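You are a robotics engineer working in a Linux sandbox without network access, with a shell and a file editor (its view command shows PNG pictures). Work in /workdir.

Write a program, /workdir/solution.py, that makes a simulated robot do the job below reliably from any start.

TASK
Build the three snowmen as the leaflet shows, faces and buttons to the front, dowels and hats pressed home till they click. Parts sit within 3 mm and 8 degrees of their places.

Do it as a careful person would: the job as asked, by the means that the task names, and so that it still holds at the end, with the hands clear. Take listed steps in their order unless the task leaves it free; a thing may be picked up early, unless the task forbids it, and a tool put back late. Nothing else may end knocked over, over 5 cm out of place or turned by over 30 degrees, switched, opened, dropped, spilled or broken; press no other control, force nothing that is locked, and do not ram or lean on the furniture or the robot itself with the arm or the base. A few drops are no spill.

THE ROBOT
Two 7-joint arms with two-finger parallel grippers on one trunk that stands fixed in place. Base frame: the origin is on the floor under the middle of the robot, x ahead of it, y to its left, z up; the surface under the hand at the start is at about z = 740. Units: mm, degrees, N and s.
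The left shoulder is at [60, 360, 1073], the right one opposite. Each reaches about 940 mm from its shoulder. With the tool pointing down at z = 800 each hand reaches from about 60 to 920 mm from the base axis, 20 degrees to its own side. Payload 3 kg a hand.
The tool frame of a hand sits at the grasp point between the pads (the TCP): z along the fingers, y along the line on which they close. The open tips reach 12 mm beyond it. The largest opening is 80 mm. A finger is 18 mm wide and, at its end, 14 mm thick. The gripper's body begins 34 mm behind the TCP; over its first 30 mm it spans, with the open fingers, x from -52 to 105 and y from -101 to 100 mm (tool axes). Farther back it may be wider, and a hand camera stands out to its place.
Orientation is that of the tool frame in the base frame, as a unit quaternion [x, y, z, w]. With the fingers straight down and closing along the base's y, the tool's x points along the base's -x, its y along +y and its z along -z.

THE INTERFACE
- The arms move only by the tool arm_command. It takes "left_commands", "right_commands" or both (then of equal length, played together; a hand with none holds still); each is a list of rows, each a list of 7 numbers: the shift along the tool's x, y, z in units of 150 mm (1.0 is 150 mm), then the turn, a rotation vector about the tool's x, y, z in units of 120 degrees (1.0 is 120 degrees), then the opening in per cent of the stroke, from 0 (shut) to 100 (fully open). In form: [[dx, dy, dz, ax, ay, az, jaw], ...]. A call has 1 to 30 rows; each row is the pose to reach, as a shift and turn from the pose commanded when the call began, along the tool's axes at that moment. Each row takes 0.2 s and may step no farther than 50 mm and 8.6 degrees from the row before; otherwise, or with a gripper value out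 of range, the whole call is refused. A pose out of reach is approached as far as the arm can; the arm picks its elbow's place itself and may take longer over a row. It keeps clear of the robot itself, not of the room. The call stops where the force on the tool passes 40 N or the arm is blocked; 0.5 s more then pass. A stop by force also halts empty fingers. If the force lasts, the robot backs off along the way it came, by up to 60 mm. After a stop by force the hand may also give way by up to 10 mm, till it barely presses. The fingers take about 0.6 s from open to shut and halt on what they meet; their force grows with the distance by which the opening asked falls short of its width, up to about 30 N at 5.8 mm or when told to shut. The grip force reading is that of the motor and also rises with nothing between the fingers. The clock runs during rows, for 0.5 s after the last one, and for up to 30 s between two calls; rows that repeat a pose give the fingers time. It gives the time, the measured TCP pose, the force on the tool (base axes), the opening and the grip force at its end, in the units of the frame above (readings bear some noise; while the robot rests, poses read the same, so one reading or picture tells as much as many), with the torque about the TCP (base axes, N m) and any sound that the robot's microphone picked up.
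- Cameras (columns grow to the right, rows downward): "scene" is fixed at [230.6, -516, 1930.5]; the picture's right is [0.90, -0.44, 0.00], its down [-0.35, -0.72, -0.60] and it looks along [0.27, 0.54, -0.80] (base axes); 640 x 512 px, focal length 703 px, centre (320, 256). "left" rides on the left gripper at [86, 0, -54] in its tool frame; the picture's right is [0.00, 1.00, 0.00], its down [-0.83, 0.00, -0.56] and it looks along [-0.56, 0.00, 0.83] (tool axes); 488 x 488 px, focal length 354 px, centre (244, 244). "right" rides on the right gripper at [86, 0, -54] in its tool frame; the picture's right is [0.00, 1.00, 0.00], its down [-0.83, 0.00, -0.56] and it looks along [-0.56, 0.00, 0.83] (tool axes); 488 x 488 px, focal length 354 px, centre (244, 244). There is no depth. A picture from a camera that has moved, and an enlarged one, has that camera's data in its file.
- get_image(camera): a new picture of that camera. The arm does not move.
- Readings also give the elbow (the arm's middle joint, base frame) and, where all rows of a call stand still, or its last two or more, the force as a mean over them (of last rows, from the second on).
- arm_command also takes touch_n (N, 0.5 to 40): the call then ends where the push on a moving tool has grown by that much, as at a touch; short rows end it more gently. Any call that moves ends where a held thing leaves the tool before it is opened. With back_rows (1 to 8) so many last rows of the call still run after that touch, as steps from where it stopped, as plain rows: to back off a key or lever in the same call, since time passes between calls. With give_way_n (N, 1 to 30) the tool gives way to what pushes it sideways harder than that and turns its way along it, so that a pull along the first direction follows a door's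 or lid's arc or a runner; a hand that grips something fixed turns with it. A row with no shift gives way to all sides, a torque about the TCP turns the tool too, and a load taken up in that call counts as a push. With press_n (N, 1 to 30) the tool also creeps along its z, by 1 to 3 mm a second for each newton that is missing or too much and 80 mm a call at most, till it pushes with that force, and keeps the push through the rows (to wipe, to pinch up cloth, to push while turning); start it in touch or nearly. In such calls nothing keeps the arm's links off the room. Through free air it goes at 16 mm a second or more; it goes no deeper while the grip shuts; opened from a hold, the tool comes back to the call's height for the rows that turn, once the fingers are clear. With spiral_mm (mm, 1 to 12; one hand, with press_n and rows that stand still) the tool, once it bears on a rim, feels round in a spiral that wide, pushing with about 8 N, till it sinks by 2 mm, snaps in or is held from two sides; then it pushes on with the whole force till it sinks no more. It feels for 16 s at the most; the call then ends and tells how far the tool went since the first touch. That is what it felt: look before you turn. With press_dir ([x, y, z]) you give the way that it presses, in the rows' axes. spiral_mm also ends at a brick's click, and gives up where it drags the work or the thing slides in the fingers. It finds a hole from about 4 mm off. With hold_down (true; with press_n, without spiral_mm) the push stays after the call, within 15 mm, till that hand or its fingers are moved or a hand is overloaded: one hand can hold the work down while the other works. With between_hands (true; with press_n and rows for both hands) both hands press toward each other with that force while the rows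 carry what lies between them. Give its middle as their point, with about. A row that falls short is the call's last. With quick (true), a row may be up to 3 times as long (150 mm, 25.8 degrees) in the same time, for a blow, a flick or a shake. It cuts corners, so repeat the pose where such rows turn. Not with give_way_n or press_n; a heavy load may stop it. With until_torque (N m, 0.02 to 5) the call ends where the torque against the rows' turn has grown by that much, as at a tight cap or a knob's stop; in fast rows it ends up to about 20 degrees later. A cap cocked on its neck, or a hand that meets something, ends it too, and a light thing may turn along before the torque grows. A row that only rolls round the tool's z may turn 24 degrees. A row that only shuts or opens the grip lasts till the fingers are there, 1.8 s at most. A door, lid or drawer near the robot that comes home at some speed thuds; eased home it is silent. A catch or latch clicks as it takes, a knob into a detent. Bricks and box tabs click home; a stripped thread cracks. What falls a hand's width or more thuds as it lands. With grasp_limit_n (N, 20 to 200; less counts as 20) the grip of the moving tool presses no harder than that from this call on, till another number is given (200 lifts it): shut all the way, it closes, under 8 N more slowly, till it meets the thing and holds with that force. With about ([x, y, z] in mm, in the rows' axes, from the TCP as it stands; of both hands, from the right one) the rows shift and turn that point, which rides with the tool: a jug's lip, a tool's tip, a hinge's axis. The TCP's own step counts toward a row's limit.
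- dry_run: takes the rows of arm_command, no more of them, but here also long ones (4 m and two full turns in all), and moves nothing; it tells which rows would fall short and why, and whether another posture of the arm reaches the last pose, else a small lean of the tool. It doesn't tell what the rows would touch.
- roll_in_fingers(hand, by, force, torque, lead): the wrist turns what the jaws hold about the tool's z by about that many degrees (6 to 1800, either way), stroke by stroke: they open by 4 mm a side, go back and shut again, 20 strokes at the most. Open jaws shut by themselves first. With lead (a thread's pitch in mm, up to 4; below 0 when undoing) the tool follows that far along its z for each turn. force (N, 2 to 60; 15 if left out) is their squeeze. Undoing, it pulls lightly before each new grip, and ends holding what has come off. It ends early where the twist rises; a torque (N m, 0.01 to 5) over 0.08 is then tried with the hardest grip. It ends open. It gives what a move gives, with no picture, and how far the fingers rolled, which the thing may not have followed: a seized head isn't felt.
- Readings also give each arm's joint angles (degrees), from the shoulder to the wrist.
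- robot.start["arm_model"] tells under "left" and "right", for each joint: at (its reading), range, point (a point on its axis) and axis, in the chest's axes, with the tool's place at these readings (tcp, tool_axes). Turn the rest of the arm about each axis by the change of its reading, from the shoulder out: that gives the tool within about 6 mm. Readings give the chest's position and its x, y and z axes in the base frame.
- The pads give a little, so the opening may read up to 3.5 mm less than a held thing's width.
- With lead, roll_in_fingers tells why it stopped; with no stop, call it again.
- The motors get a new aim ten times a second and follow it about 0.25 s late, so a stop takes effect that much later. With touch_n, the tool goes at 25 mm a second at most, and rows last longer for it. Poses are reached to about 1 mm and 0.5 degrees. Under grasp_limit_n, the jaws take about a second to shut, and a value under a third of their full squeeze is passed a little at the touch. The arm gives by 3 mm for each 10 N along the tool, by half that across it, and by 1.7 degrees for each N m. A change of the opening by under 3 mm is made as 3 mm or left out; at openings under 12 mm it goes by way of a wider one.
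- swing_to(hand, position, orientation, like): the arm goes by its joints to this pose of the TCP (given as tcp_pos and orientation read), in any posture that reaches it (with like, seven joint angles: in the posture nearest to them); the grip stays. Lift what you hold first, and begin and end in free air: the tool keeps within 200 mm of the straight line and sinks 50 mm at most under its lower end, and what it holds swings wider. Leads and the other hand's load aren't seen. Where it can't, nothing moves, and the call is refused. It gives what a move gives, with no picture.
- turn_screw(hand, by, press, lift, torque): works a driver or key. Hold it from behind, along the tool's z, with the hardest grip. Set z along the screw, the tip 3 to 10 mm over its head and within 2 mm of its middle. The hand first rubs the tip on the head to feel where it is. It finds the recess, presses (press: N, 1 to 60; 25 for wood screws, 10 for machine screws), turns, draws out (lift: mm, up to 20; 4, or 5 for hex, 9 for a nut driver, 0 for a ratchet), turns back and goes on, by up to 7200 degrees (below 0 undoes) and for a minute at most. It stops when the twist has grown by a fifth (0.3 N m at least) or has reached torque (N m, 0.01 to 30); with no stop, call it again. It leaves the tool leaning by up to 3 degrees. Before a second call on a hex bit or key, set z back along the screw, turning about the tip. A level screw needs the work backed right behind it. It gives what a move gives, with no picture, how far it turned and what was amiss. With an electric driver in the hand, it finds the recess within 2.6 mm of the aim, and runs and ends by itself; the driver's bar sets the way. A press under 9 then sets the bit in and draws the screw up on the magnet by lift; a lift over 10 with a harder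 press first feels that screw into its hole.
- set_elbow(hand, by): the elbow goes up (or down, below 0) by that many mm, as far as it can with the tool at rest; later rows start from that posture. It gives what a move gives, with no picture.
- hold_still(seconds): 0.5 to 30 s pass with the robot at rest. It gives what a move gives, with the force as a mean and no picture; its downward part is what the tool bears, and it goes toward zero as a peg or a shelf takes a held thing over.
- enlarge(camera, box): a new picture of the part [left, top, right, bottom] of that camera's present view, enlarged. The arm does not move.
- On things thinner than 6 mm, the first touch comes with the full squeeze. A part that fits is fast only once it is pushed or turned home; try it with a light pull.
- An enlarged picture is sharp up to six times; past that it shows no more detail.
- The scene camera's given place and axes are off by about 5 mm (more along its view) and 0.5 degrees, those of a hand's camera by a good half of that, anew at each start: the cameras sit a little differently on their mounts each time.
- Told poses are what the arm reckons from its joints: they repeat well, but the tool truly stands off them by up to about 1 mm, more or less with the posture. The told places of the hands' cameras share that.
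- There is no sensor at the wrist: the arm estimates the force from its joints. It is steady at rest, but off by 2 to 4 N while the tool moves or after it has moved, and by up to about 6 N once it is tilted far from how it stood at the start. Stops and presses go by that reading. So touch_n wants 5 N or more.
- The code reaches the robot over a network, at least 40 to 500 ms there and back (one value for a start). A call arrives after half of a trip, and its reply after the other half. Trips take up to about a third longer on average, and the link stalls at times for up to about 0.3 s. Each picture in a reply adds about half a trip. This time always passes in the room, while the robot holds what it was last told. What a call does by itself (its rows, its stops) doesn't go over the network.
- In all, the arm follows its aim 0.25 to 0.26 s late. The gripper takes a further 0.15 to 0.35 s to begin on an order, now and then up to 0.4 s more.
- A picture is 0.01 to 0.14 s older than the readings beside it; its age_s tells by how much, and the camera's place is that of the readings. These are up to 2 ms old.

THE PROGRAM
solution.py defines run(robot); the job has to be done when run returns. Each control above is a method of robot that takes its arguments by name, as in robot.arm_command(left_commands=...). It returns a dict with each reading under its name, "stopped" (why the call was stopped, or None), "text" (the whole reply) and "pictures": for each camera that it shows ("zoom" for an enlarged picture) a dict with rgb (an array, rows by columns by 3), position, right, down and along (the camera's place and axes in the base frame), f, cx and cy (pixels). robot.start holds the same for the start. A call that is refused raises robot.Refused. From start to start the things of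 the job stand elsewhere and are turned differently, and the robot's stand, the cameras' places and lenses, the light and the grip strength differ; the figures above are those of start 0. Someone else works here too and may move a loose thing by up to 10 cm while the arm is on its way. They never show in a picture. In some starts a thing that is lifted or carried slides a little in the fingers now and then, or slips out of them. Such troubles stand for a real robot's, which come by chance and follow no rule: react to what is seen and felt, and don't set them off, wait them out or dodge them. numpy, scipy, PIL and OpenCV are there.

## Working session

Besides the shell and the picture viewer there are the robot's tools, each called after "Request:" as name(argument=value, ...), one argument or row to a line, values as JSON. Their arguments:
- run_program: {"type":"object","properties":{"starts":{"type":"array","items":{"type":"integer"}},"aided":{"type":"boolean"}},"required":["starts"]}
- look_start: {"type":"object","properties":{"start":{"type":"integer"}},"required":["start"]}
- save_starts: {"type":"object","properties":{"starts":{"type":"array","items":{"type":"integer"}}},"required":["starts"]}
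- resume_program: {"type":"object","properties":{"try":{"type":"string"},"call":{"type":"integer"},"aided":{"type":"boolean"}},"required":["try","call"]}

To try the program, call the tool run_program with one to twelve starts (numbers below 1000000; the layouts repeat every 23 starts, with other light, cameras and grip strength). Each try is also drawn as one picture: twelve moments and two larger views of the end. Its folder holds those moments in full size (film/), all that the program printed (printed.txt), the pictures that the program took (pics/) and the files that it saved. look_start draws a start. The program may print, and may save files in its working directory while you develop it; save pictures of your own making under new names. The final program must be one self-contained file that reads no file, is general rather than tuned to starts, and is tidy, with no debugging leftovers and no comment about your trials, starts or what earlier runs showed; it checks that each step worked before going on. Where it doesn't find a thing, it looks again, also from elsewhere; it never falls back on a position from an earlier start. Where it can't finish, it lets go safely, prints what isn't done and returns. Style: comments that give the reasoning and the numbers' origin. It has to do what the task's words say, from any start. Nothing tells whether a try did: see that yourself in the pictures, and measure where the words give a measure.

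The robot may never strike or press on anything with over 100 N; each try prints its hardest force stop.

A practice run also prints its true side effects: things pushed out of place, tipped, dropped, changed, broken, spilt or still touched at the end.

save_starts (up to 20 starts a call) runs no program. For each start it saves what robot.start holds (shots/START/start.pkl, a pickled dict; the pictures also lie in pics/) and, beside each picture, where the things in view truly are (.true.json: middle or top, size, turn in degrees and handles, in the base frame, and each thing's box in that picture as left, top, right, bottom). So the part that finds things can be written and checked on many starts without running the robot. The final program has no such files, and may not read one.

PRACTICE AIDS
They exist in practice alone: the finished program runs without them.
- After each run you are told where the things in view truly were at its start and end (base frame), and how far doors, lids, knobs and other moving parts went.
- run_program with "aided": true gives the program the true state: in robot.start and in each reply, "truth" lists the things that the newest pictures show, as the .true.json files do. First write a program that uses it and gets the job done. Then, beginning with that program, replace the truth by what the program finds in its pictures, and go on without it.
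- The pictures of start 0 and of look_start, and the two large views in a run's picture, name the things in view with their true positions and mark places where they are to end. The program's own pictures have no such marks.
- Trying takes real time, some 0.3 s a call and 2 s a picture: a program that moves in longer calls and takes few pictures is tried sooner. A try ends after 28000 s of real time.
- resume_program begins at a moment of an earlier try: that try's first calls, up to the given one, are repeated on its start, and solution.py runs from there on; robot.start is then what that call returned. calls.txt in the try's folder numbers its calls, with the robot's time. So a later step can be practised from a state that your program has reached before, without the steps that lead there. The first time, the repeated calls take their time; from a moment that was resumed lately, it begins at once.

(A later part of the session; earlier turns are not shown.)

```bash
cd /workdir && cat src/e_find.py
```

```text
# ---------------------------------------------------------------- finding the base and the parts

def find_base(view):
    """Origin and axes of the base, from three painted rings in a row at the right distances; or None."""
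    spots = []
    for colour in COLOURS:
        places = [(view.at_height(blob.mean(axis=0), BASE_TOP), len(blob)) for blob in view.blobs(colour)]
        spots.append([place for place, area in places if 100 < area * view.pixel(place) ** 2 < 700])
    found, least = None, 7.0
    for red, green, blue in product(*spots):
        origin, along = (red + blue) / 2 * (1, 1, 0), unit(red - blue)
        expected = origin + BASE_TOP * Z + np.outer(list(SOCKET_ALONG.values()), along)
        error = np.linalg.norm(expected - (red, green, blue), axis=1).max()
        if error < least:
            found, least = (origin, np.column_stack([np.cross(along, Z), along, Z])), error
    return found


def find_socket(view, colour, near, reach=4.0):
    return fit(disc(colour, SOCKET_RING), near, np.eye(3), [view], reach, slack=(20, 20, 0.01), swell_slack=0.5)


def calibrate(views, bench):
    """A camera's mount error, and the base's pose with it, from the rings in pictures from several sides."""
    seen = []
    for view in views:
        origin, axes = find_base(view) or (bench.origin, bench.axes)
        for colour, along in SOCKET_ALONG.items():
            ring = find_socket(view, colour, origin + along * axes[:, 1] + BASE_TOP * Z)
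            if ring.support > 0.7 and view.shows(ring.p + circle(SOCKET_RING, 8)).all():
                seen.append((view, along, view.project(ring.p)))
    if len(seen) < 9:
        return None

    def misses(x):
        """In units of what is to be expected: 0.3 mm for a ring, and the mount's and the table's given errors."""
        out = [x[:3] / (3, 3, 6), x[3:6] / 0.35, [(x[8] - BASE_TOP) / 0.7]]
        for view, along, uv in seen:
            view.remount(x[:6])
            ring = x[6:9] + along * direction(90 + x[9], 0)
            out.append((view.project(ring) - uv) * view.pixel(ring) / 0.3)
        return np.concatenate(out)

    heading = np.degrees(np.arctan2(bench.axes[1, 0], bench.axes[0, 0]))
    x = least_squares(misses, np.r_[np.zeros(6), bench.point(0, 0, BASE_TOP), heading], loss='soft_l1', f_scale=2).x
    return x[:6], x[6:9] * (1, 1, 0), turn(Z, x[9])


def open_table(view, bench):
    """Pixels that show the table, and no furniture, robot or known part."""
    columns, rows = np.meshgrid(*(np.arange(1.5, size, 4) for size in view.size))
    uv = np.stack([columns, rows], axis=-1)
    rays, ground = view.ray(uv), view.at_height(uv, TABLE_TOP + 10)
    free = bench.on_table(ground) & (rays[..., 2] < -0.3)
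    for box in OBSTACLES:
        if box.middle[2] + box.half[2] > RACK_TOP:
            entry = box.entry(bench.local(view.eye), rays @ bench.axes, grown=6)
            free &= entry > np.linalg.norm(ground - view.eye, axis=-1)
    free = cv2.resize(free.astype(np.uint8), view.size.tolist(), interpolation=cv2.INTER_NEAREST)
    balls = bench.balls() + (0, 0, 0, 2.5)
    view.discs(free, balls, np.zeros(len(balls)))
    return (free > 0) & (view.robot == 0)


def resting(bench, view, uv, stand):
    """Where an origin seen at that pixel is, if it stands so high over a surface; one place for each surface."""
    places = []
    for top in sorted({box.middle[2] + box.half[2] for box in SURFACES}):
        place = view.at_height(uv, top + stand)
        if bench.on_table(place) and bench.ground(place) <= top and (bench.ground(place + circle(7, 6)) == top).any():
            places.append(place)
    return places


def size_up(bench, views, p, radius, reach):
    """The bead whose size suits a round outline near p, with its place on the surface under it."""
    uv, found = views[0].project(p), []
    for shape in sorted(BEAD_SHAPES, key=lambda shape: abs(shape.radius - radius))[:1]:
        for place in resting(bench, views[0], uv, 0.93 * shape.radius):
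            for _ in range(2):
                result = fit(shape.pieces, place, np.eye(3), views, reach, (20, 20, 1.5), swell_slack=5)
                measured = shape.radius + result.swell
                before, shape = shape, min(BEAD_SHAPES, key=lambda shape: abs(shape.radius - measured))
                place = views[0].at_height(views[0].project(result.p), place[2] + shape.radius - before.radius)
            found.append((result.support, shape, result.p))
    return max(found, key=lambda entry: entry[0], default=(0, None, None))


def discover_beads(bench, view, free):
    white = ((view.share['white'] > 0.5) & free).astype(np.uint8)
    filled = np.zeros_like(white)
    cv2.drawContours(filled, cv2.findContours(cv2.morphologyEx(white, cv2.MORPH_OPEN, np.ones((5, 5))),
                                              cv2.RETR_EXTERNAL, cv2.CHAIN_APPROX_SIMPLE)[0], -1, 1, -1)
    depth = cv2.distanceTransform(filled, cv2.DIST_L2, 5)
    for _ in range(14):
        _, pixels, _, uv = cv2.minMaxLoc(depth)
        if pixels < 5:
            return
        cv2.circle(depth, uv, int(1.6 * pixels), 0, -1)
        place = view.at_height(uv, TABLE_TOP + 25)
        radius = pixels * view.pixel(place) * (view.ray(uv) @ view.axes[:, 2]) ** 0.3
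        if radius > 6:
            support, shape, p = size_up(bench, [view], place, radius + 1, 6)
            if support > 0.5:
                shown, alike = view.match(shape.pieces, p, np.eye(3))
                if shown > 0.6 and alike > 0.6:
                    yield Thing(shape, p, np.eye(3))


def guesses(bench, view, material, blob):
    """Poses of hats, scarves and dowels that might show as this patch."""
    uv = blob.mean(axis=0)
    area = len(blob) * view.pixel(view.at_height(uv, BASE_TOP)) ** 2
    if material == 'black':
        shapes = [SHAPES['hat', colour] for colour in COLOURS] if area > 200 else []
        turns = [np.eye(3), turn(X, 180), *(turn(Z, np.arange(0, 360, 30)) @ turn(X, SHAPES['hat', 'green'].rests[1]))]
        poses = list(product(shapes, turns))
    elif area > 50:
        # Lying things lie along the patch; a scarf on its edge lies across it.
        flat = view.at_height(blob[::1 + len(blob) // 200], BASE_TOP)
        along = np.linalg.svd(flat - flat.mean(axis=0), full_matrices=False)[2][0]
        scarf, dowel = SHAPES['scarf', material], SHAPES['dowel', material]
        poses = [(scarf, np.eye(3)), (scarf, align(Z, np.cross(Z, along))),
                 (dowel, align(Z, along)), (dowel, align(Z, -along))]
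    else:
        poses = []
    for shape, R in poses:
        middle = R[:, 2] * (shape.low + shape.high) / 2 * (shape.kind == 'hat')
        for place in resting(bench, view, uv, shape.stand(R) + middle[2]):
            yield shape, place - middle, R


def refit(bench, thing, views, reach=4.0):
    """A fit with the freedom that the part has where it is: on its surface, or about a dowel's foot."""
    shape, flat = thing.shape, abs(thing.R[2, 2]) > 0.999
    if shape.kind == 'dowel' and thing.R[2, 2] > 0.95:
        play = 0.3 if thing.built else 1.5
        return fit(shape.pieces, thing.p, thing.R, views, reach, (play, play, 0.7), tilt_slack=2, pivot=shape.low)
    sink = thing.p[2] - bench.ground(thing.p) - shape.stand(thing.R)
    p, play = (thing.p - sink * Z, 0.4) if flat and thing.oriented and abs(sink) < 3 else (thing.p, 1.2)
    return fit(shape.pieces, p, thing.R, views, reach, (20, 20, play),
               tilt_slack=0.01 if flat or shape.is_bead else 8, swell_slack=0.3 if thing.named else 1.0)


def likeliest(bench, view, options):
    """That of the guessed parts which the picture bears out best once it is fitted, if any."""
    options.sort(key=lambda thing: -view.match(thing.shape.pieces, thing.p, thing.R)[1] - (thing.R[2, 2] > 0.95))
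    best, most = None, 0.0
    for thing in options[:8]:
        thing.p, thing.R, support, swell = refit(bench, thing, [view], 5)
        shown, alike = view.match(thing.shape.pieces, thing.p, thing.R)
        # Parts come upright; another pose has to fit clearly better.
        score = support + alike - abs(swell) / 4 + 0.15 * (thing.R[2, 2] > 0.95)
        if shown > 0.7 and support > 0.5 and alike > 0.55 and score > most:
            best, most = thing, score
    if best and best.shape.kind == 'hat':
        # Only the band tells whose hat it is; from above it hardly shows.
        pieces, labels, _ = view.draw(best.shape.pieces, best.p, best.R)
        band = view.share[best.shape.colour][labels == 1 + pieces.index(best.shape.pieces[1])]
        best.named = band.sum() > max(25, 0.4 * len(band))
    return best


def discover_standing_dowels(bench, view, _):
    """Dowels stand in the rack's holes, or loose in a socket."""
    feet = [bench.point(RACK.middle[0], y, RACK_FLOOR) for y in RACK_HOLES]
    feet += [bench.socket(colour) - SOCKET_DEPTH / 2 * Z for colour in COLOURS]
    for colour in COLOURS:
        dowel = SHAPES['dowel', colour]
        tips = [(view.at_height(blob.mean(axis=0), foot[2] - dowel.low), foot)
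                for blob in view.blobs(colour) for foot in feet]
        yield likeliest(bench, view, [Thing(dowel, tip, align(Z, tip - foot))
                                      for tip, foot in tips if np.linalg.norm((tip - foot)[:2]) < 14])


def discover_others(bench, view, free):
    rings = np.array([(*bench.socket(colour), SOCKET_RING + 3) for colour in COLOURS])
    unpainted = free.astype(np.uint8)
    view.discs(unpainted, rings, np.zeros(3))
    for material in ('black',) + COLOURS:
        for blob in view.blobs(material, unpainted > 0):
            yield likeliest(bench, view, [Thing(*guess) for guess in guesses(bench, view, material, blob)])


def observe(bench, view, skip=()):
    """Brings the bench up to date with a whole picture: drops what is gone, and adds what is new."""
    for thing in [thing for thing in bench.things if thing not in skip and not thing.built]:
        view.hide(bench.balls([thing]))
        shown, alike = view.match(thing.shape.pieces, thing.p, thing.R)
        pixel = view.pixel(thing.p)
        if shown < 0.6 or not in_sight(bench, view.eye, thing.p):
            continue
        result = refit(bench, thing, [view])
        moved = np.linalg.norm(result.p - thing.p) > 2 + 2 * max(pixel, min(thing.pixel, 2))
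        if alike < 0.35 or moved and result.support > 0.5:
            bench.things.remove(thing)
        elif result.support > 0.5 and pixel < 1.3 * thing.pixel:
            thing.p, thing.R, thing.pixel = result.p, result.R, pixel
    for discover in (discover_standing_dowels, discover_beads, discover_others):
        view.hide(bench.balls())
        for thing in filter(None, discover(bench, view, open_table(view, bench))):
            balls = thing.balls()[None]
            # Parts touch at most; one that would lie inside another, or in the furniture, is a false sighting.
            if min(between(balls, bench.balls())[0], bench.room(balls, OBSTACLES[1:])[0] + 6) > -4:
                twin = [other for other in bench.things if other.shape is thing.shape and thing.named and other.named]
                if not any(other.built or other in skip or other.pixel < view.pixel(thing.p) / 2 for other in twin):
                    bench.things = [other for other in bench.things if other not in twin] + [thing]
                    thing.pixel = view.pixel(thing.p)
    for thing in bench.things:
        if not thing.oriented and thing.hint is None and thing not in skip:
            view.hide(bench.balls([thing]))
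            spots = [spot for colour in COLOURS + ('orange',) for spot in spots_on(view, thing, colour, 0.1)]
            thing.hint = unit(np.mean(spots, axis=0)) if spots else None


def in_sight(bench, eye, point):
    """Whether no furniture stands between."""
    ray = unit(point - eye) @ bench.axes
    return all(box.entry(bench.local(eye), ray) > np.linalg.norm(point - eye) - 15 for box in OBSTACLES)


def patches_on(view, thing, material, border):
    """Middles (pixels) of the patches of a material on a bead, up to `border` mm beyond its outline."""
    inside = np.zeros_like(view.robot)
    view.paint(inside, thing.p + circle(thing.shape.radius + border, 32) @ align(Z, view.eye - thing.p).T, 1)
    inside = (inside > 0) & (view.front > np.linalg.norm(thing.p - view.eye) - thing.shape.radius)
    least = 2.0 / view.pixel(thing.p) ** 2
    return np.array([blob.mean(axis=0) for blob in view.blobs(material, inside) if len(blob) > least]).reshape(-1, 2)


def spots_on(view, thing, material, least_facing):
    """Directions from a bead's middle to the spots of a material that face the camera."""
    rays = view.ray(patches_on(view, thing, material, 0.5))
    nearest = view.eye + rays * (rays @ (thing.p - view.eye))[:, None] - thing.p
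    facing = np.sqrt(np.maximum(0, 1 - np.sum(nearest ** 2, axis=1) / thing.shape.radius ** 2))
    return (nearest / thing.shape.radius - facing[:, None] * rays)[facing > least_facing]


def find_hole(views, p, radius, axis=None, spread=8.0):
    """A bead's axis (either way along it) from the rim of its hole, and how clear the rim is (0 to 1)."""
    def clearness(axes, step):
        frames, scores = align(Z, axes), np.zeros((len(views), len(axes)))
        for score, view in zip(scores, views):
            ends = axes * np.sign(axes @ (view.eye - p))[:, None] * BEAD_FLAT * radius
            near = np.sum(unit(ends) * unit(view.eye - p - ends), axis=1) > 0.3
            if near.any():
                offset = max(step, 0.8 * view.pixel(p))
                inner, outer = (p + ends[near, None] + circle(BEAD_MOUTH + side, 24) @ frames[near].transpose(0, 2, 1)
                                for side in (-offset, offset))
                uv = view.project(inner), view.project(outer)
                # The hole is darker than its flat rim; an eighth is a clear step. Buttons are dark but coloured.
                darker = np.clip((sample(view.light, uv[1]) - sample(view.light, uv[0])) / 0.12, -1, 1)
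                plain = sample(view.share['white'], uv[1]) * sample(view.share['white'] + view.share['black'], uv[0])
                score[near] = np.mean(darker * plain * view.shows(outer), axis=1)
        return scores

    if axis is None:
        count = np.arange(3500)
        axes = direction(137.508 * count, np.degrees(np.arcsin(count / 3500)))
        axis, spread = axes[(np.maximum(clearness(axes, 0.9), 0) ** 2).sum(axis=0).argmax()], 3.0
    for spread, step in ((spread, 0.6), (spread / 5, 0.35)):
        axes = unit(np.column_stack([*grid(*[np.radians(np.linspace(-spread, spread, 15))] * 2), np.ones(225)]))
        axes = axes @ align(Z, axis).T
        scores = clearness(axes, step)
        total = (np.maximum(scores, 0) ** 2).sum(axis=0)
        axis = unit(np.maximum(total - 0.9 * total.max(), 1e-9) @ axes)
    return axis, scores[:, total.argmax()].max()


def read_marks(views, thing, shapes, axes):
    """Which of these beads, on which of these axes and how turned, puts its spots where the pictures have them.

    Returns (score, shape, orientation) for each bead and axis, the best first. A spot where it should be
    counts for up to one, and one that is missing or too many counts one against.
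    """
    readings, p = [], thing.p
    for shape, axis in product(shapes, axes):
        R = align(Z, axis) @ turn(Z, np.arange(0, 360, 0.5))
        readings.append([np.zeros(len(R)), shape, R])
    for view in views:
        seen = {material: patches_on(view, thing, material, 13 if material == 'orange' else 2)
                for material in COLOURS + ('black', 'orange')}
        plain = {colour: len(spots_on(view, thing, colour, 0.45)) for colour in COLOURS}
        for score, shape, R in readings:
            unexplained = sum(plain.values())
            for material, place in shape.marks:
                points = p + R @ place
                facing = np.sum(unit(points - p) * unit(view.eye - points), axis=1)
                weight = np.clip((facing + 0.3 * (material == 'orange') - 0.15) / 0.3, 0, 1) * view.shows(points)
                apart = cdist(view.project(points), seen[material]).min(axis=1, initial=1e4) * view.pixel(p)
                # A spot is found to about a millimetre, or to 4 degrees round a large bead.
                near = 1 / (1 + (apart / max(1.2, 0.07 * shape.radius)) ** 2)
                score += weight * (2 * near - 1)
                unexplained = unexplained - (material == shape.colour) * (weight > 0) * (apart < 4) * (plain[shape.colour] > 0)
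            score -= np.maximum(unexplained, 0)
    return sorted(((score.max(), shape, R[score.argmax()]) for score, shape, R in readings), key=lambda entry: -entry[0])


def centred(view, thing):
    """The view, shifted so that the bead is just where it is believed to be; two postures differ by a millimetre."""
    slack_axes = align(Z, view.eye - thing.p)
    result = fit(thing.shape.pieces, thing.p, thing.R, [view], 3.0, (3, 3, 0.01), slack_axes, swell_slack=0.5)
    view = copy(view)
    view.eye = view.eye + (thing.p - result.p) * (result.support > 0.4)
    return view


def read_bead(bench, views, thing, shapes):
    """Places, names and orients a bead from close pictures, as far as they allow. Returns the outline's support."""
    if thing.named:
        thing.p, _, support, _ = refit(bench, thing, views)
    else:
        support, shape, p = size_up(bench, views, thing.p, thing.shape.radius, 4)
        thing.shape, thing.p = (shape, p) if shape else (thing.shape, thing.p)
    shifted = [centred(view, thing) for view in views]
    axis, clear = find_hole(shifted, thing.p, thing.shape.radius)
    if support < 0.4 or clear < 0.3:
        return support
    # A bead that is nearly upright stands on a flat end, so exactly upright.
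    axis = Z if abs(axis[2]) > 0.97 else axis * np.sign(axis[2])
    thing.R = align(Z, axis)
    shapes = [thing.shape] if thing.named else [shape for shape in shapes if abs(shape.radius - thing.shape.radius) < 2.6]
    readings = read_marks(shifted, thing, shapes, (axis, -axis))
    if readings and readings[0][0] > 0:
        (score, shape, R), rival = readings[0], readings[1][0]
        thing.hint = R[:, 0]
        # Spots seen at the bead's limb are placed badly, and don't tell top from bottom.
        if min(angle(R[:, 0], view.eye - thing.p) for view in views) < 62 and score > max(0.45, rival + 0.6):
            thing.shape, thing.R, thing.named, thing.oriented = shape, R, True, True
            thing.p = refit(bench, thing, views).p
    return support
```

```bash
cd /workdir && cat src/f_arm.py src/g_plan.py
```

```text
# ---------------------------------------------------------------- one arm

class Trouble(Exception):
    """A step went wrong; the job looks again and tries anew."""


class Arm:
    """Moves one arm clear of the bench, and takes pictures with its camera."""

    # Starting postures for the search: three elbow swivels, both wrist bends, three rolls of the hand.
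    SEEDS = np.array([(-swivel, 20, swivel, 115, bend, 50, roll)
                      for swivel in (-35, 0, 35) for bend in (-50, 50) for roll in (-165, -45, 75)], float)

    def __init__(self, robot, side, bench):
        self.robot, self.side, self.bench = robot, side, bench
        start = robot.start
        self.chain = Chain(start['arm_model'][side], start['chest position'], start['chest axes'])
        self.limbs = self.limb_spheres()
        self.other = None
        self.mount = np.zeros(6)
        # The open fingers, which are white, show in the lower corners of the hand camera's picture.
        rgb = start['pictures'][side]['rgb']
        self.white = np.median(np.hstack([rgb[405:425, 2:12], rgb[405:425, 476:486]]).reshape(-1, 3), axis=0)
        self.held = self.hold = None        # the thing in the fingers, and its pose in the tool frame
        self.pick = None                    # where and how it was taken
        self.jaw = self.gripped = WIDEST    # the opening asked for, and that read at the last grasp
        self.read(start)
        self.aim = self.p, self.R

    def limb_spheres(self):
        """Spheres round the links, as (link, spheres in the model's posture); sizes from pictures."""
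        points, axes = self.chain.points, self.chain.axes
        shoulder, bend, elbow, wrist, flange = points[[1, 2, 3, 5, 6]]
        forearm = axes[4] * np.sign(axes[4] @ (wrist - elbow))
        back = -self.chain.tool_axes[:, 2]
        return [(2, np.array([(*shoulder + (bend - shoulder) * share, 65) for share in (0.5, 0.75, 1)])),
                (3, np.array([(*elbow + side * axes[3], 62) for side in (-50, 50)]
                             + [(*wrist - run * forearm, 62) for run in (240, 310, 380)])),
                (4, np.array([(*wrist - run * forearm - side * axes[5], 50)
                              for run, side in ((0, 0), (0, 75), (80, 75), (160, 50))])),
                (5, np.array([(*flange + run * back, 50) for run in (70, 115)]))]

    def spheres(self, q):
        R, t = self.chain.links(q)
        return np.concatenate([carried(balls, t[:, link], R[:, link]) for link, balls in self.limbs], axis=1)

    def body(self):
        """Spheres round the whole arm as it stands now."""
        hand = np.array([(0, y, -70, 50) for y in (-65, 0, 65)] + [(0, 0, -15, 55), (85, 0, -65, 30)], float)
        return np.vstack([self.spheres(self.q)[0], carried(hand, self.p, self.R)])

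    def read(self, reply):
        self.p = np.array(reply[self.side + '_tcp_pos'], float)
        self.R = Rotation.from_quat(reply[self.side + '_orientation']).as_matrix()
        self.q = np.array(reply[self.side + '_joint angles'], float)
        self.width = reply[self.side + '_grip_width']
        if self.held:
            self.held.p, self.held.R = self.p + self.R @ self.hold[0], self.R @ self.hold[1]
        return reply

    def has_lost(self):
        """Shut fingers close further once the part has left them."""
        return self.width < 0.55 * self.gripped

    # ---- planning

    def limb_room(self, q):
        """Clearance of the links, less 15 mm since the elbow doesn't follow the plan exactly."""
        balls = self.spheres(q)
        return np.minimum(self.bench.room(balls), between(balls, np.vstack([self.other.body(), self.bench.balls(
            [self.held])]))) - 15

    def clearance(self, q):
        """Clearance of the whole arm and what it holds, in each posture."""
        p, R = self.chain.tool(q)
        hand = carried(np.array([(0, y, -60, 75) for y in (-50, 50)], float), p, R)
        least = [self.limb_room(q), between(hand, self.other.body()),
                 self.bench.hand_room(p, R, max(self.jaw, self.width), [self.held])]
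        if self.held:
            balls = carried(carried(self.held.shape.balls, *self.hold), p, R)
            least += [self.bench.room(balls), between(balls, self.bench.balls([self.held]))]
        return np.min(least, axis=0)

    def reaches(self, p, R):
        """Whether the wrist, 207 mm behind the TCP, is within the 807 mm that the arm's links add up to."""
        return np.linalg.norm(p - 207 * R[..., 2] - self.chain.points[1], axis=-1) < 800

    def postures(self, p, R, way=()):
        """For each tool pose: a posture that reaches it, and its cost (inf if there is none).

        With `way`, a list of shifts from the poses, the tool has to pass all these places in straight
        moves, and the posture is that at the last. The cost is seconds of travel plus a toll for strained joints.
        """
        chain = self.chain
        wrist = p - 207 * R[:, :, 2] - chain.points[1]
        heading = np.degrees(np.arctan2(wrist[:, 1], wrist[:, 0])) * chain.axes[0, 2]
        seeds = self.SEEDS + heading[:, None, None] * np.eye(7)[0]
        seeds = np.concatenate([seeds, np.broadcast_to(self.q, (len(p), 1, 7))], axis=1)
        pose = np.repeat(np.nonzero(self.reaches(p, R))[0], seeds.shape[1])
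        q, toll = seeds[np.unique(pose)].reshape(-1, 7), np.zeros(len(pose))
        best, cost = np.zeros((len(p), 7)), np.full(len(p), np.inf)
        for i, shift in enumerate([0, *way]):
            if not len(q):
                return best, cost
            q, miss = chain.solve(q, (p + shift)[pose], R[pose], 6 if i else 24, keep=6 if i else 9)
            pose, q, toll = (values[miss < 1] for values in (pose, q, toll))
            if len(q):
                room = self.limb_room(q)
                margin = np.minimum(q - chain.low, chain.high - q)
                strain = (np.maximum(0, 25 - margin) ** 2).sum(axis=1) / 100 + np.maximum(0, 30 - room) / 15
                toll = np.maximum(toll, strain)
                pose, q, toll = (values[room > 0] for values in (pose, q, toll))
        # Postures near the seeds' plain one keep the elbow up and the moves between them short.
        total = toll + np.abs(q - self.q).max(axis=1, initial=0) / 40 + (np.abs(q[:, 2]) + np.abs(q[:, 4]) / 2) / 60
        for i in np.argsort(-total):
            best[pose[i]], cost[pose[i]] = q[i], total[i]
        return best, cost

    def swing_is_free(self, a, b, margin):
        """Whether the joints can go straight from a to b, clear of all and within swing_to's own bounds."""
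        share = np.linspace(0, 1, 3 + int(np.abs(b - a).max() / 2))[:, None]
        q = a + share * (b - a)
        p = self.chain.tool(q)[0]
        if np.linalg.norm(p - p[0] - share * (p[-1] - p[0]), axis=1).max() > 170:
            return False
        if p[:, 2].min() < p[[0, -1], 2].min() - 35:
            return False
        room = self.clearance(q)
        return room.min() > min(margin, room[0] - 1, room[-1] - 1)

    def route(self, goal, margin=18):
        """The quickest chain of free swings to a posture, by way of raised and halfway postures where needed."""
        if self.swing_is_free(self.q, goal, margin):
            return [goal]
        ends = np.array([self.q, goal])
        random = np.random.default_rng(0)
        base = np.vstack([ends, ends.mean(axis=0), self.q + (goal - self.q) * random.uniform(0.2, 0.8, (8, 7))])
        p, R = self.chain.tool(base)
        nodes = [base[2:]] + [self.chain.solve(base, p + shift, R, 8, keep=6)[0]
                              for shift in (70 * Z, 160 * Z, 160 * Z - 120 * X, 260 * Z - 60 * X)]
        nodes = np.vstack(nodes)
        nodes = np.vstack([ends, nodes[self.clearance(nodes) > margin]])
        seconds, checked = 1.5 + cdist(nodes, nodes, 'chebyshev') / 40, set()
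        while True:
            before = dijkstra(seconds, indices=1, return_predecessors=True)[1]
            if before[0] < 0:
                raise Trouble('no free way for the arm')
            path = [0]
            while path[-1] != 1:
                path.append(before[path[-1]])
            for edge in zip(path, path[1:]):
                if edge not in checked and not self.swing_is_free(*nodes[list(edge)], margin):
                    seconds[edge] = seconds[edge[::-1]] = np.inf
                    break
                checked.add(edge)
            else:
                return nodes[path[1:]]

    # ---- moving

    def swing(self, goal):
        """Goes through free air to a posture."""
        for q in self.route(goal):
            (p,), (R,) = self.chain.tool(q)
            try:
                reply = self.read(self.robot.swing_to(hand=self.side, position=p.tolist(), like=q.tolist(),
                                                      orientation=Rotation.from_matrix(R).as_quat().tolist()))
            except self.robot.Refused as reason:
                raise Trouble(f'swing refused: {reason}') from None
            self.aim = (self.p, self.R) if reply['stopped'] else (p, R)
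            if reply['stopped']:
                raise Trouble(reply['stopped'])

    def line(self, p, R=None, pace=30.0, jaw=None, **options):
        """Goes straight to a pose by `pace` mm a row at most, there sets the opening if one is given."""
        p0, R0 = self.aim
        R = R0 if R is None else R
        shift, spin = (p - p0) @ R0, turn_between(R0, R) @ R0
        count = int(min(np.ceil(max(np.linalg.norm(shift) / pace, np.linalg.norm(spin) / 6)), 29))
        steps = [((i + 1) / count, self.jaw) for i in range(count)]
        if jaw is not None or not steps:
            self.jaw = self.jaw if jaw is None else min(jaw, WIDEST)
            steps.append((1, self.jaw))
        rows = [[*(share * shift / 150).tolist(), *(share * spin / 120).tolist(), 100 * float(opening) / WIDEST]
                for share, opening in steps]
        reply = self.read(self.robot.arm_command(**{self.side + '_commands': rows}, **options))
        # Rows count from the pose last commanded; a stop or a press makes that the pose reached.
        self.aim = (self.p, self.R) if reply['stopped'] or 'press_n' in options else (p, R)
        return reply

    def grip(self, jaw):
        return self.line(self.aim[0], jaw=jaw)

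    # ---- looking

    def view(self, point=None, radius=None):
        """A picture from this hand: the whole one, or one enlarged to show `radius` round a point."""
        if point is None:
            reply = self.robot.get_image(camera=self.side)
        else:
            lean = self.R @ turn(Y, -CAMERA_LEAN)
            local = (point - self.p - self.R @ CAMERA_PLACE) @ lean
            half = int(np.clip(354 * (radius + 4) / max(local[2], 1), 42, 244))
            middle = np.clip(244 + 354 * np.array([local[1], -local[0]]) / max(local[2], 1), half, 488 - half)
            left, top = int(middle[0]) - half, int(middle[1]) - half
            reply = self.robot.enlarge(camera=self.side, box=[left, top, left + 2 * half, top + 2 * half])
        return self.seen(reply['pictures'][self.side if point is None else 'zoom'])

    def seen(self, picture):
        """The camera is placed by the tool's reading, so that the arm's own small errors cancel in a grasp."""
        view = View(dict(picture, position=self.p + self.R @ CAMERA_PLACE), self.mount, self.white)
        for box in fingers(self.width):
            grown = box.middle + (box.grid() - box.middle) * (1 + 1.2 / box.half)
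            view.paint(view.robot, self.p + grown @ self.R.T, 1)
        others = self.other.body()
        view.discs(view.robot, others, np.ones(len(others)))
        view.hide(self.bench.balls())
        return view

    def camera_poses(self, point, azimuth, elevation, distance):
        """Tool poses whose camera looks at the point along these headings and dips; both ways up."""
        R = np.concatenate([hand_axes(azimuth + 180, elevation - 90 + CAMERA_LEAN),
                            hand_axes(azimuth, 90 - elevation + CAMERA_LEAN)])
        sight = np.tile(direction(azimuth, -elevation) * np.reshape(distance, (-1, 1)), (2, 1))
        return point - sight - R @ CAMERA_PLACE, R


# ---------------------------------------------------------------- choosing a grasp

# Where on the pads (tool x, y, z) a part may be held: their middle, or nearer the tips to keep those off the table.
PAD_SPOTS = np.array([(0, 0, 3), (0, 0, 6), (-3.5, 0, 6.5), (3.5, 0, 6.5), (0, 0, 8.5), (-5, 0, 9), (5, 0, 9),
                      (-6, 0, 9.8), (6, 0, 9.8)])
TALLEST_TIP = BASE_TOP - SOCKET_DEPTH + max(DOWEL_LENGTH.values())
HOVER = 55.0        # from this high over a part on the table the open fingers clear all beads


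class Holds(namedtuple('Holds', 'p R toll')):
    """Poses of a part in the tool frame, and a toll for each. All tolls and costs are reckoned in seconds."""

    def take(self, rows):
        return Holds(self.p[rows], self.R[rows], self.toll[rows])


def holds_on(thing, level, height, width):
    """Ways to close the fingers on a part at that height; for a bead, those from above it in orientation `level`."""
    shape = thing.shape
    if shape.is_bead:
        pitches = (-36, -24, -12, 0, 12, 24, 33, 39, 45, 51, 57)
        R = np.swapaxes(hand_axes(*grid(np.arange(0, 360, 10), pitches, (0, -9, 9))), 1, 2) @ level
        R, spots = R[np.abs(R[:, 1, 2]) < 0.72], PAD_SPOTS[:4]           # not on the flat ends
    else:
        R, spots = turn(Y, np.arange(0, 360, 6)), PAD_SPOTS
    spot, i = grid(range(len(spots)), range(len(R)))
    p, R = spots[spot] - height * R[i, :, 2], R[i]
    toll = np.sum((spots[spot] - PAD_SPOTS[0]) ** 2, axis=1) / 12 + abs(height) / 10
    if shape.is_bead and thing.oriented:
        # A pad that closes on a button would push the bead askew.
        toll += 4 * (np.abs(R[:, 1] @ unit([place for _, place in shape.marks]).T).max(axis=1) > 0.92)
    # What stands out beyond the pads, a nose or a brim, has to pass the fingers.
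    balls = carried(shape.balls if thing.oriented else shape.balls[:1], p, R)
    proud = np.abs(balls[..., 1]) + balls[..., 3] > width / 2 + 0.5
    room = np.min([box.distance(balls[..., :3]) for box in fingers(width)], axis=0) - balls[..., 3]
    return Holds(p, R, toll).take(~(proud & (room < 1.5)).any(axis=1))


def awkwardness(R):
    """A toll for the tool's lean; inf where the camera or the hand's side would be lower than the fingers."""
    up = R[..., 2, :]
    pitch, roll = np.degrees(np.arctan2(up[..., 0], -up[..., 2])), np.abs(90 - angle(up, Y))
    return np.where((pitch > -39) & (pitch < 67) & (roll < 22), ((pitch - 8) / 35) ** 2 + roll / 10, np.inf)


def tightness(room):
    """A toll for a clearance (mm): none from 6 mm on, and more than a second grasp costs where it is next to nothing."""
    return np.where(room > 0.2, 0.7 * np.maximum(0, 6 - room) ** 2, np.inf)


def rise_from(bench, shape, p):
    """How far a part at p has to rise to be free: on the base, till it is above all dowels."""
    if shape.kind == 'dowel' or min(np.linalg.norm((p - bench.socket(colour))[:2]) for colour in COLOURS) > 8:
        return HOVER
    return max(HOVER, TALLEST_TIP + 14 - p[2] - shape.low)


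Choice = namedtuple('Choice', 'cost row p R rise posture')


class Station:
    """Tool poses at one end of a carry: a row for each hold, a column for each pose (p, R) of the part there.

    The tool comes straight down by `rise`, after a level move of `aside` mm toward its camera's side.
    """

    def __init__(self, arm, holds, p, R, gap, rise=HOVER, aside=0.0, skip=(), toll=0.0):
        self.arm, self.gap, self.rise, self.aside, self.skip = arm, gap, rise, aside, skip
        self.R = R @ np.swapaxes(holds.R, 1, 2)[:, None]
        self.p = p - np.einsum('hvij,hj->hvi', self.R, holds.p)
        self.hope = np.where(arm.reaches(self.p, self.R), toll + awkwardness(self.R), np.inf)
        likely = np.isfinite(self.hope)
        self.hope[likely] += tightness(arm.bench.hand_room(self.p[likely], self.R[likely], gap, skip))
        self.cost = np.full(self.hope.shape, np.inf)
        self.postures = np.zeros(self.hope.shape + (7,))
        self.solved = np.zeros(self.hope.shape, bool)

    def solve(self, row_toll=0.0, count=120):
        """Works out the arm's postures and the whole way down for the most promising poses not yet solved."""
        rank = np.where(self.solved, np.inf, self.hope + np.reshape(row_toll, (-1, 1)))
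        chosen = np.argsort(rank, axis=None)[:min(count, np.isfinite(rank).sum())]
        at = np.unravel_index(chosen, rank.shape)
        p, R, bench = self.p[at], self.R[at], self.arm.bench
        way = [height * Z for height in np.linspace(0, self.rise, 2 + int(self.rise / 60))[1:]]
        way.append(way[-1] - self.aside * unit(R[:, :, 0] * (1, 1, 0)))
        self.postures[at], seconds = self.arm.postures(p, R, way)
        sweep = [bench.hand_room(p + shift, R, self.gap, self.skip) for shift in [9 * Z, 19 * Z, 32 * Z] + way[:-2]]
        sweep += [bench.hand_room(p + shift, R, WIDEST, self.skip) for shift in way[-2:]]
        self.cost[at] = self.hope[at] + seconds + tightness(np.min(sweep, axis=0)) / 2
        self.solved[at] = True

    def choice(self, row):
        column = self.cost[row].argmin()
        return Choice(self.cost[row, column], row, self.p[row, column], self.R[row, column], self.rise,
                      self.postures[row, column])

    def best(self, row_toll=0.0):
        """The cheapest pose that the arm can take; its cost, which includes the row's toll, is inf if there is none."""
        for _ in range(4):
            self.solve(row_toll)
            total = self.cost.min(axis=1) + row_toll
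            if np.isfinite(total.min()):
                break
        return self.choice(total.argmin())._replace(cost=total.min())


def spins(shape):
    """The turns about its axis that leave a part the same."""
    return turn(Z, [0] if shape.is_bead else np.arange(0, 360, 15))


def where_it_lies(arm, thing, holds, gap):
    R = thing.R if thing.shape.is_bead else hand_level(thing.R[:, 2])
    return Station(arm, holds, thing.p, R @ spins(thing.shape), gap, rise_from(arm.bench, thing.shape, thing.p))


def hand_level(axis):
    """An orientation with that z and a level y, so that fingers along y close level."""
    return turn(Z, np.degrees(np.arctan2(axis[1], axis[0]))) @ turn(Y, angle(axis, Z))


def on_its_seat(arm, thing, holds, gap, rough=False):
    """On the snowman. The hand first stands aside, so that its camera sees the dowel's tip past the part."""
    shape = thing.shape
    p, R = arm.bench.seat(shape)
    aside = 0 if shape.kind == 'dowel' else shape.radius + 32
    low_camera = np.maximum(0, -holds.R[:, :1, 2]) * 10       # it would judge distances badly
    return Station(arm, holds, p, R @ spins(shape), gap, rise_from(arm.bench, shape, p), aside, [thing], low_camera)


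def open_spots(arm, thing, count):
    """Places on the table with much room round them, near the base and the part; each with a toll."""
    bench = arm.bench
    x, y = grid(np.arange(-280, 100, 20), np.arange(-400, 440, 20))
    spots = bench.origin + np.column_stack([x, y, 0 * x]) @ bench.axes.T
    ground = bench.ground(spots[:, None] + circle(45, 8))
    spots[:, 2] = ground[:, 0]
    balls = np.column_stack([spots + 25 * Z, 0 * x])[:, None]
    room = np.min([cdist(balls[:, 0, :3], bench.balls([thing])[:, :3]).min(axis=1, initial=200)]
                  + [box.distance(bench.local(balls[:, 0, :3])) for box in OBSTACLES], axis=0)
    # The arm is handiest some 450 mm from its shoulder, seen from above.
    handy = np.abs(np.linalg.norm((spots - arm.chain.points[1])[:, :2], axis=1) - 450)
    toll = (np.maximum(0, 130 - room) / 20) ** 2 + (handy / 100) ** 2 + np.linalg.norm(spots - thing.p, axis=1) / 300
    toll[(np.ptp(ground, axis=1) > 0) | (room < 60)] = np.inf
    chosen, tolls = [], []
    for _ in range(count):
        chosen.append(spots[toll.argmin()])
        tolls.append(toll.min())
        toll[np.linalg.norm(spots - chosen[-1], axis=1) < 90] = np.inf
    return np.array(chosen), np.array(tolls)


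def on_the_table(arm, thing, holds, gap, rough=False):
    """On an open spot, as upright as each hold allows, and turned so that the next grasp is an easy one."""
    shape, rests = thing.shape, np.array(thing.shape.rests)
    # Of all ways to lie at a tilt, the one that leaves the hand nearest to upright.
    up = direction(0, -80) @ holds.R
    spin = 180 - np.degrees(np.arctan2(up[:, 1], up[:, 0]))
    options = turn(Y, rests) @ turn(Z, spin[:, None] * (rests > 0))
    rest = np.isfinite(awkwardness(options @ np.swapaxes(holds.R, 1, 2)[:, None])).argmax(axis=1)
    # One more grasp rights a part by some 90 degrees at best.
    lying, tilt_toll = options[np.arange(len(rest)), rest], 14 * np.ceil(rests[rest] / 92) + rests[rest] / 10
    spots, spot_tolls = open_spots(arm, thing, 1 if rough else 3)
    spot, yaw = grid(range(len(spots)), np.arange(0, 360, 360 if rough else 15))
    # The next grasp comes aslant from the side of the face, or of the top if the part isn't upright yet.
    ahead = 0 * yaw
    if not rough:
        ahead = arm.postures(spots[spot] + 20 * Z, hand_axes(yaw + 180, 45), [HOVER * Z])[1]
        ahead = np.minimum(ahead - min(ahead.min(), 1e3), 25) / 2
        ahead += tightness(arm.bench.hand_room(spots[spot] + 25 * Z, hand_axes(yaw + 180, 45), WIDEST, [thing]) + 1).clip(0, 12)
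    p = spots[spot] + shape.stand(lying)[:, None, None] * Z
    return Station(arm, holds, p, turn(Z, yaw) @ lying[:, None], gap, skip=[thing],
                   toll=tilt_toll[:, None] + spot_tolls[spot] - spot_tolls[0] + ahead)


Plan = namedtuple('Plan', 'cost pick hold width gap destination')


def plan_carry(arm, thing, destination, spare):
    """The best grasp that is free both where the part lies and at the destination, or None."""
    plans = []
    level = arm.bench.seat(thing.shape)[1] if destination is on_its_seat else thing.R
    for height, width in thing.shape.grips:
        holds, gap = holds_on(thing, level, height, width), width + spare
        if not len(holds.p):
            continue
        hope = destination(arm, thing, holds, gap, rough=True).hope.min(axis=1)
        holds, hope = holds.take(np.isfinite(hope)), hope[np.isfinite(hope)]
        pick = where_it_lies(arm, thing, holds, gap)
        for _ in range(5):
            pick.solve(holds.toll + hope)
            so_far = holds.toll + pick.cost.min(axis=1, initial=np.inf)
            rows = np.argsort(so_far + hope)[:min(10, np.isfinite(so_far + hope).sum())]
            if len(rows):
                place = destination(arm, thing, holds.take(rows), gap).best(so_far[rows])
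                row, hope[rows] = rows[place.row], np.inf
                if np.isfinite(place.cost):
                    plans.append(Plan(place.cost, pick.choice(row), holds.take(row), width, gap, destination))
                    break
        if plans:
            break
    return plans[0] if plans else None


def plan_move(arm, thing):
    """Straight to its seat if that is as good as by way of the table, which costs a second grasp; or None."""
    for spare in (12, 6):           # by how much the fingers open wider than the part
        direct = plan_carry(arm, thing, on_its_seat, spare) if thing.named and thing.oriented else None
        detour = 18 + 15 * thing.moves
        if direct and direct.cost < detour + 8:
            return direct
        staged = plan_carry(arm, thing, on_the_table, spare)
        if direct or staged:
            return direct if not staged or direct and direct.cost < staged.cost + detour else staged
    return None
```

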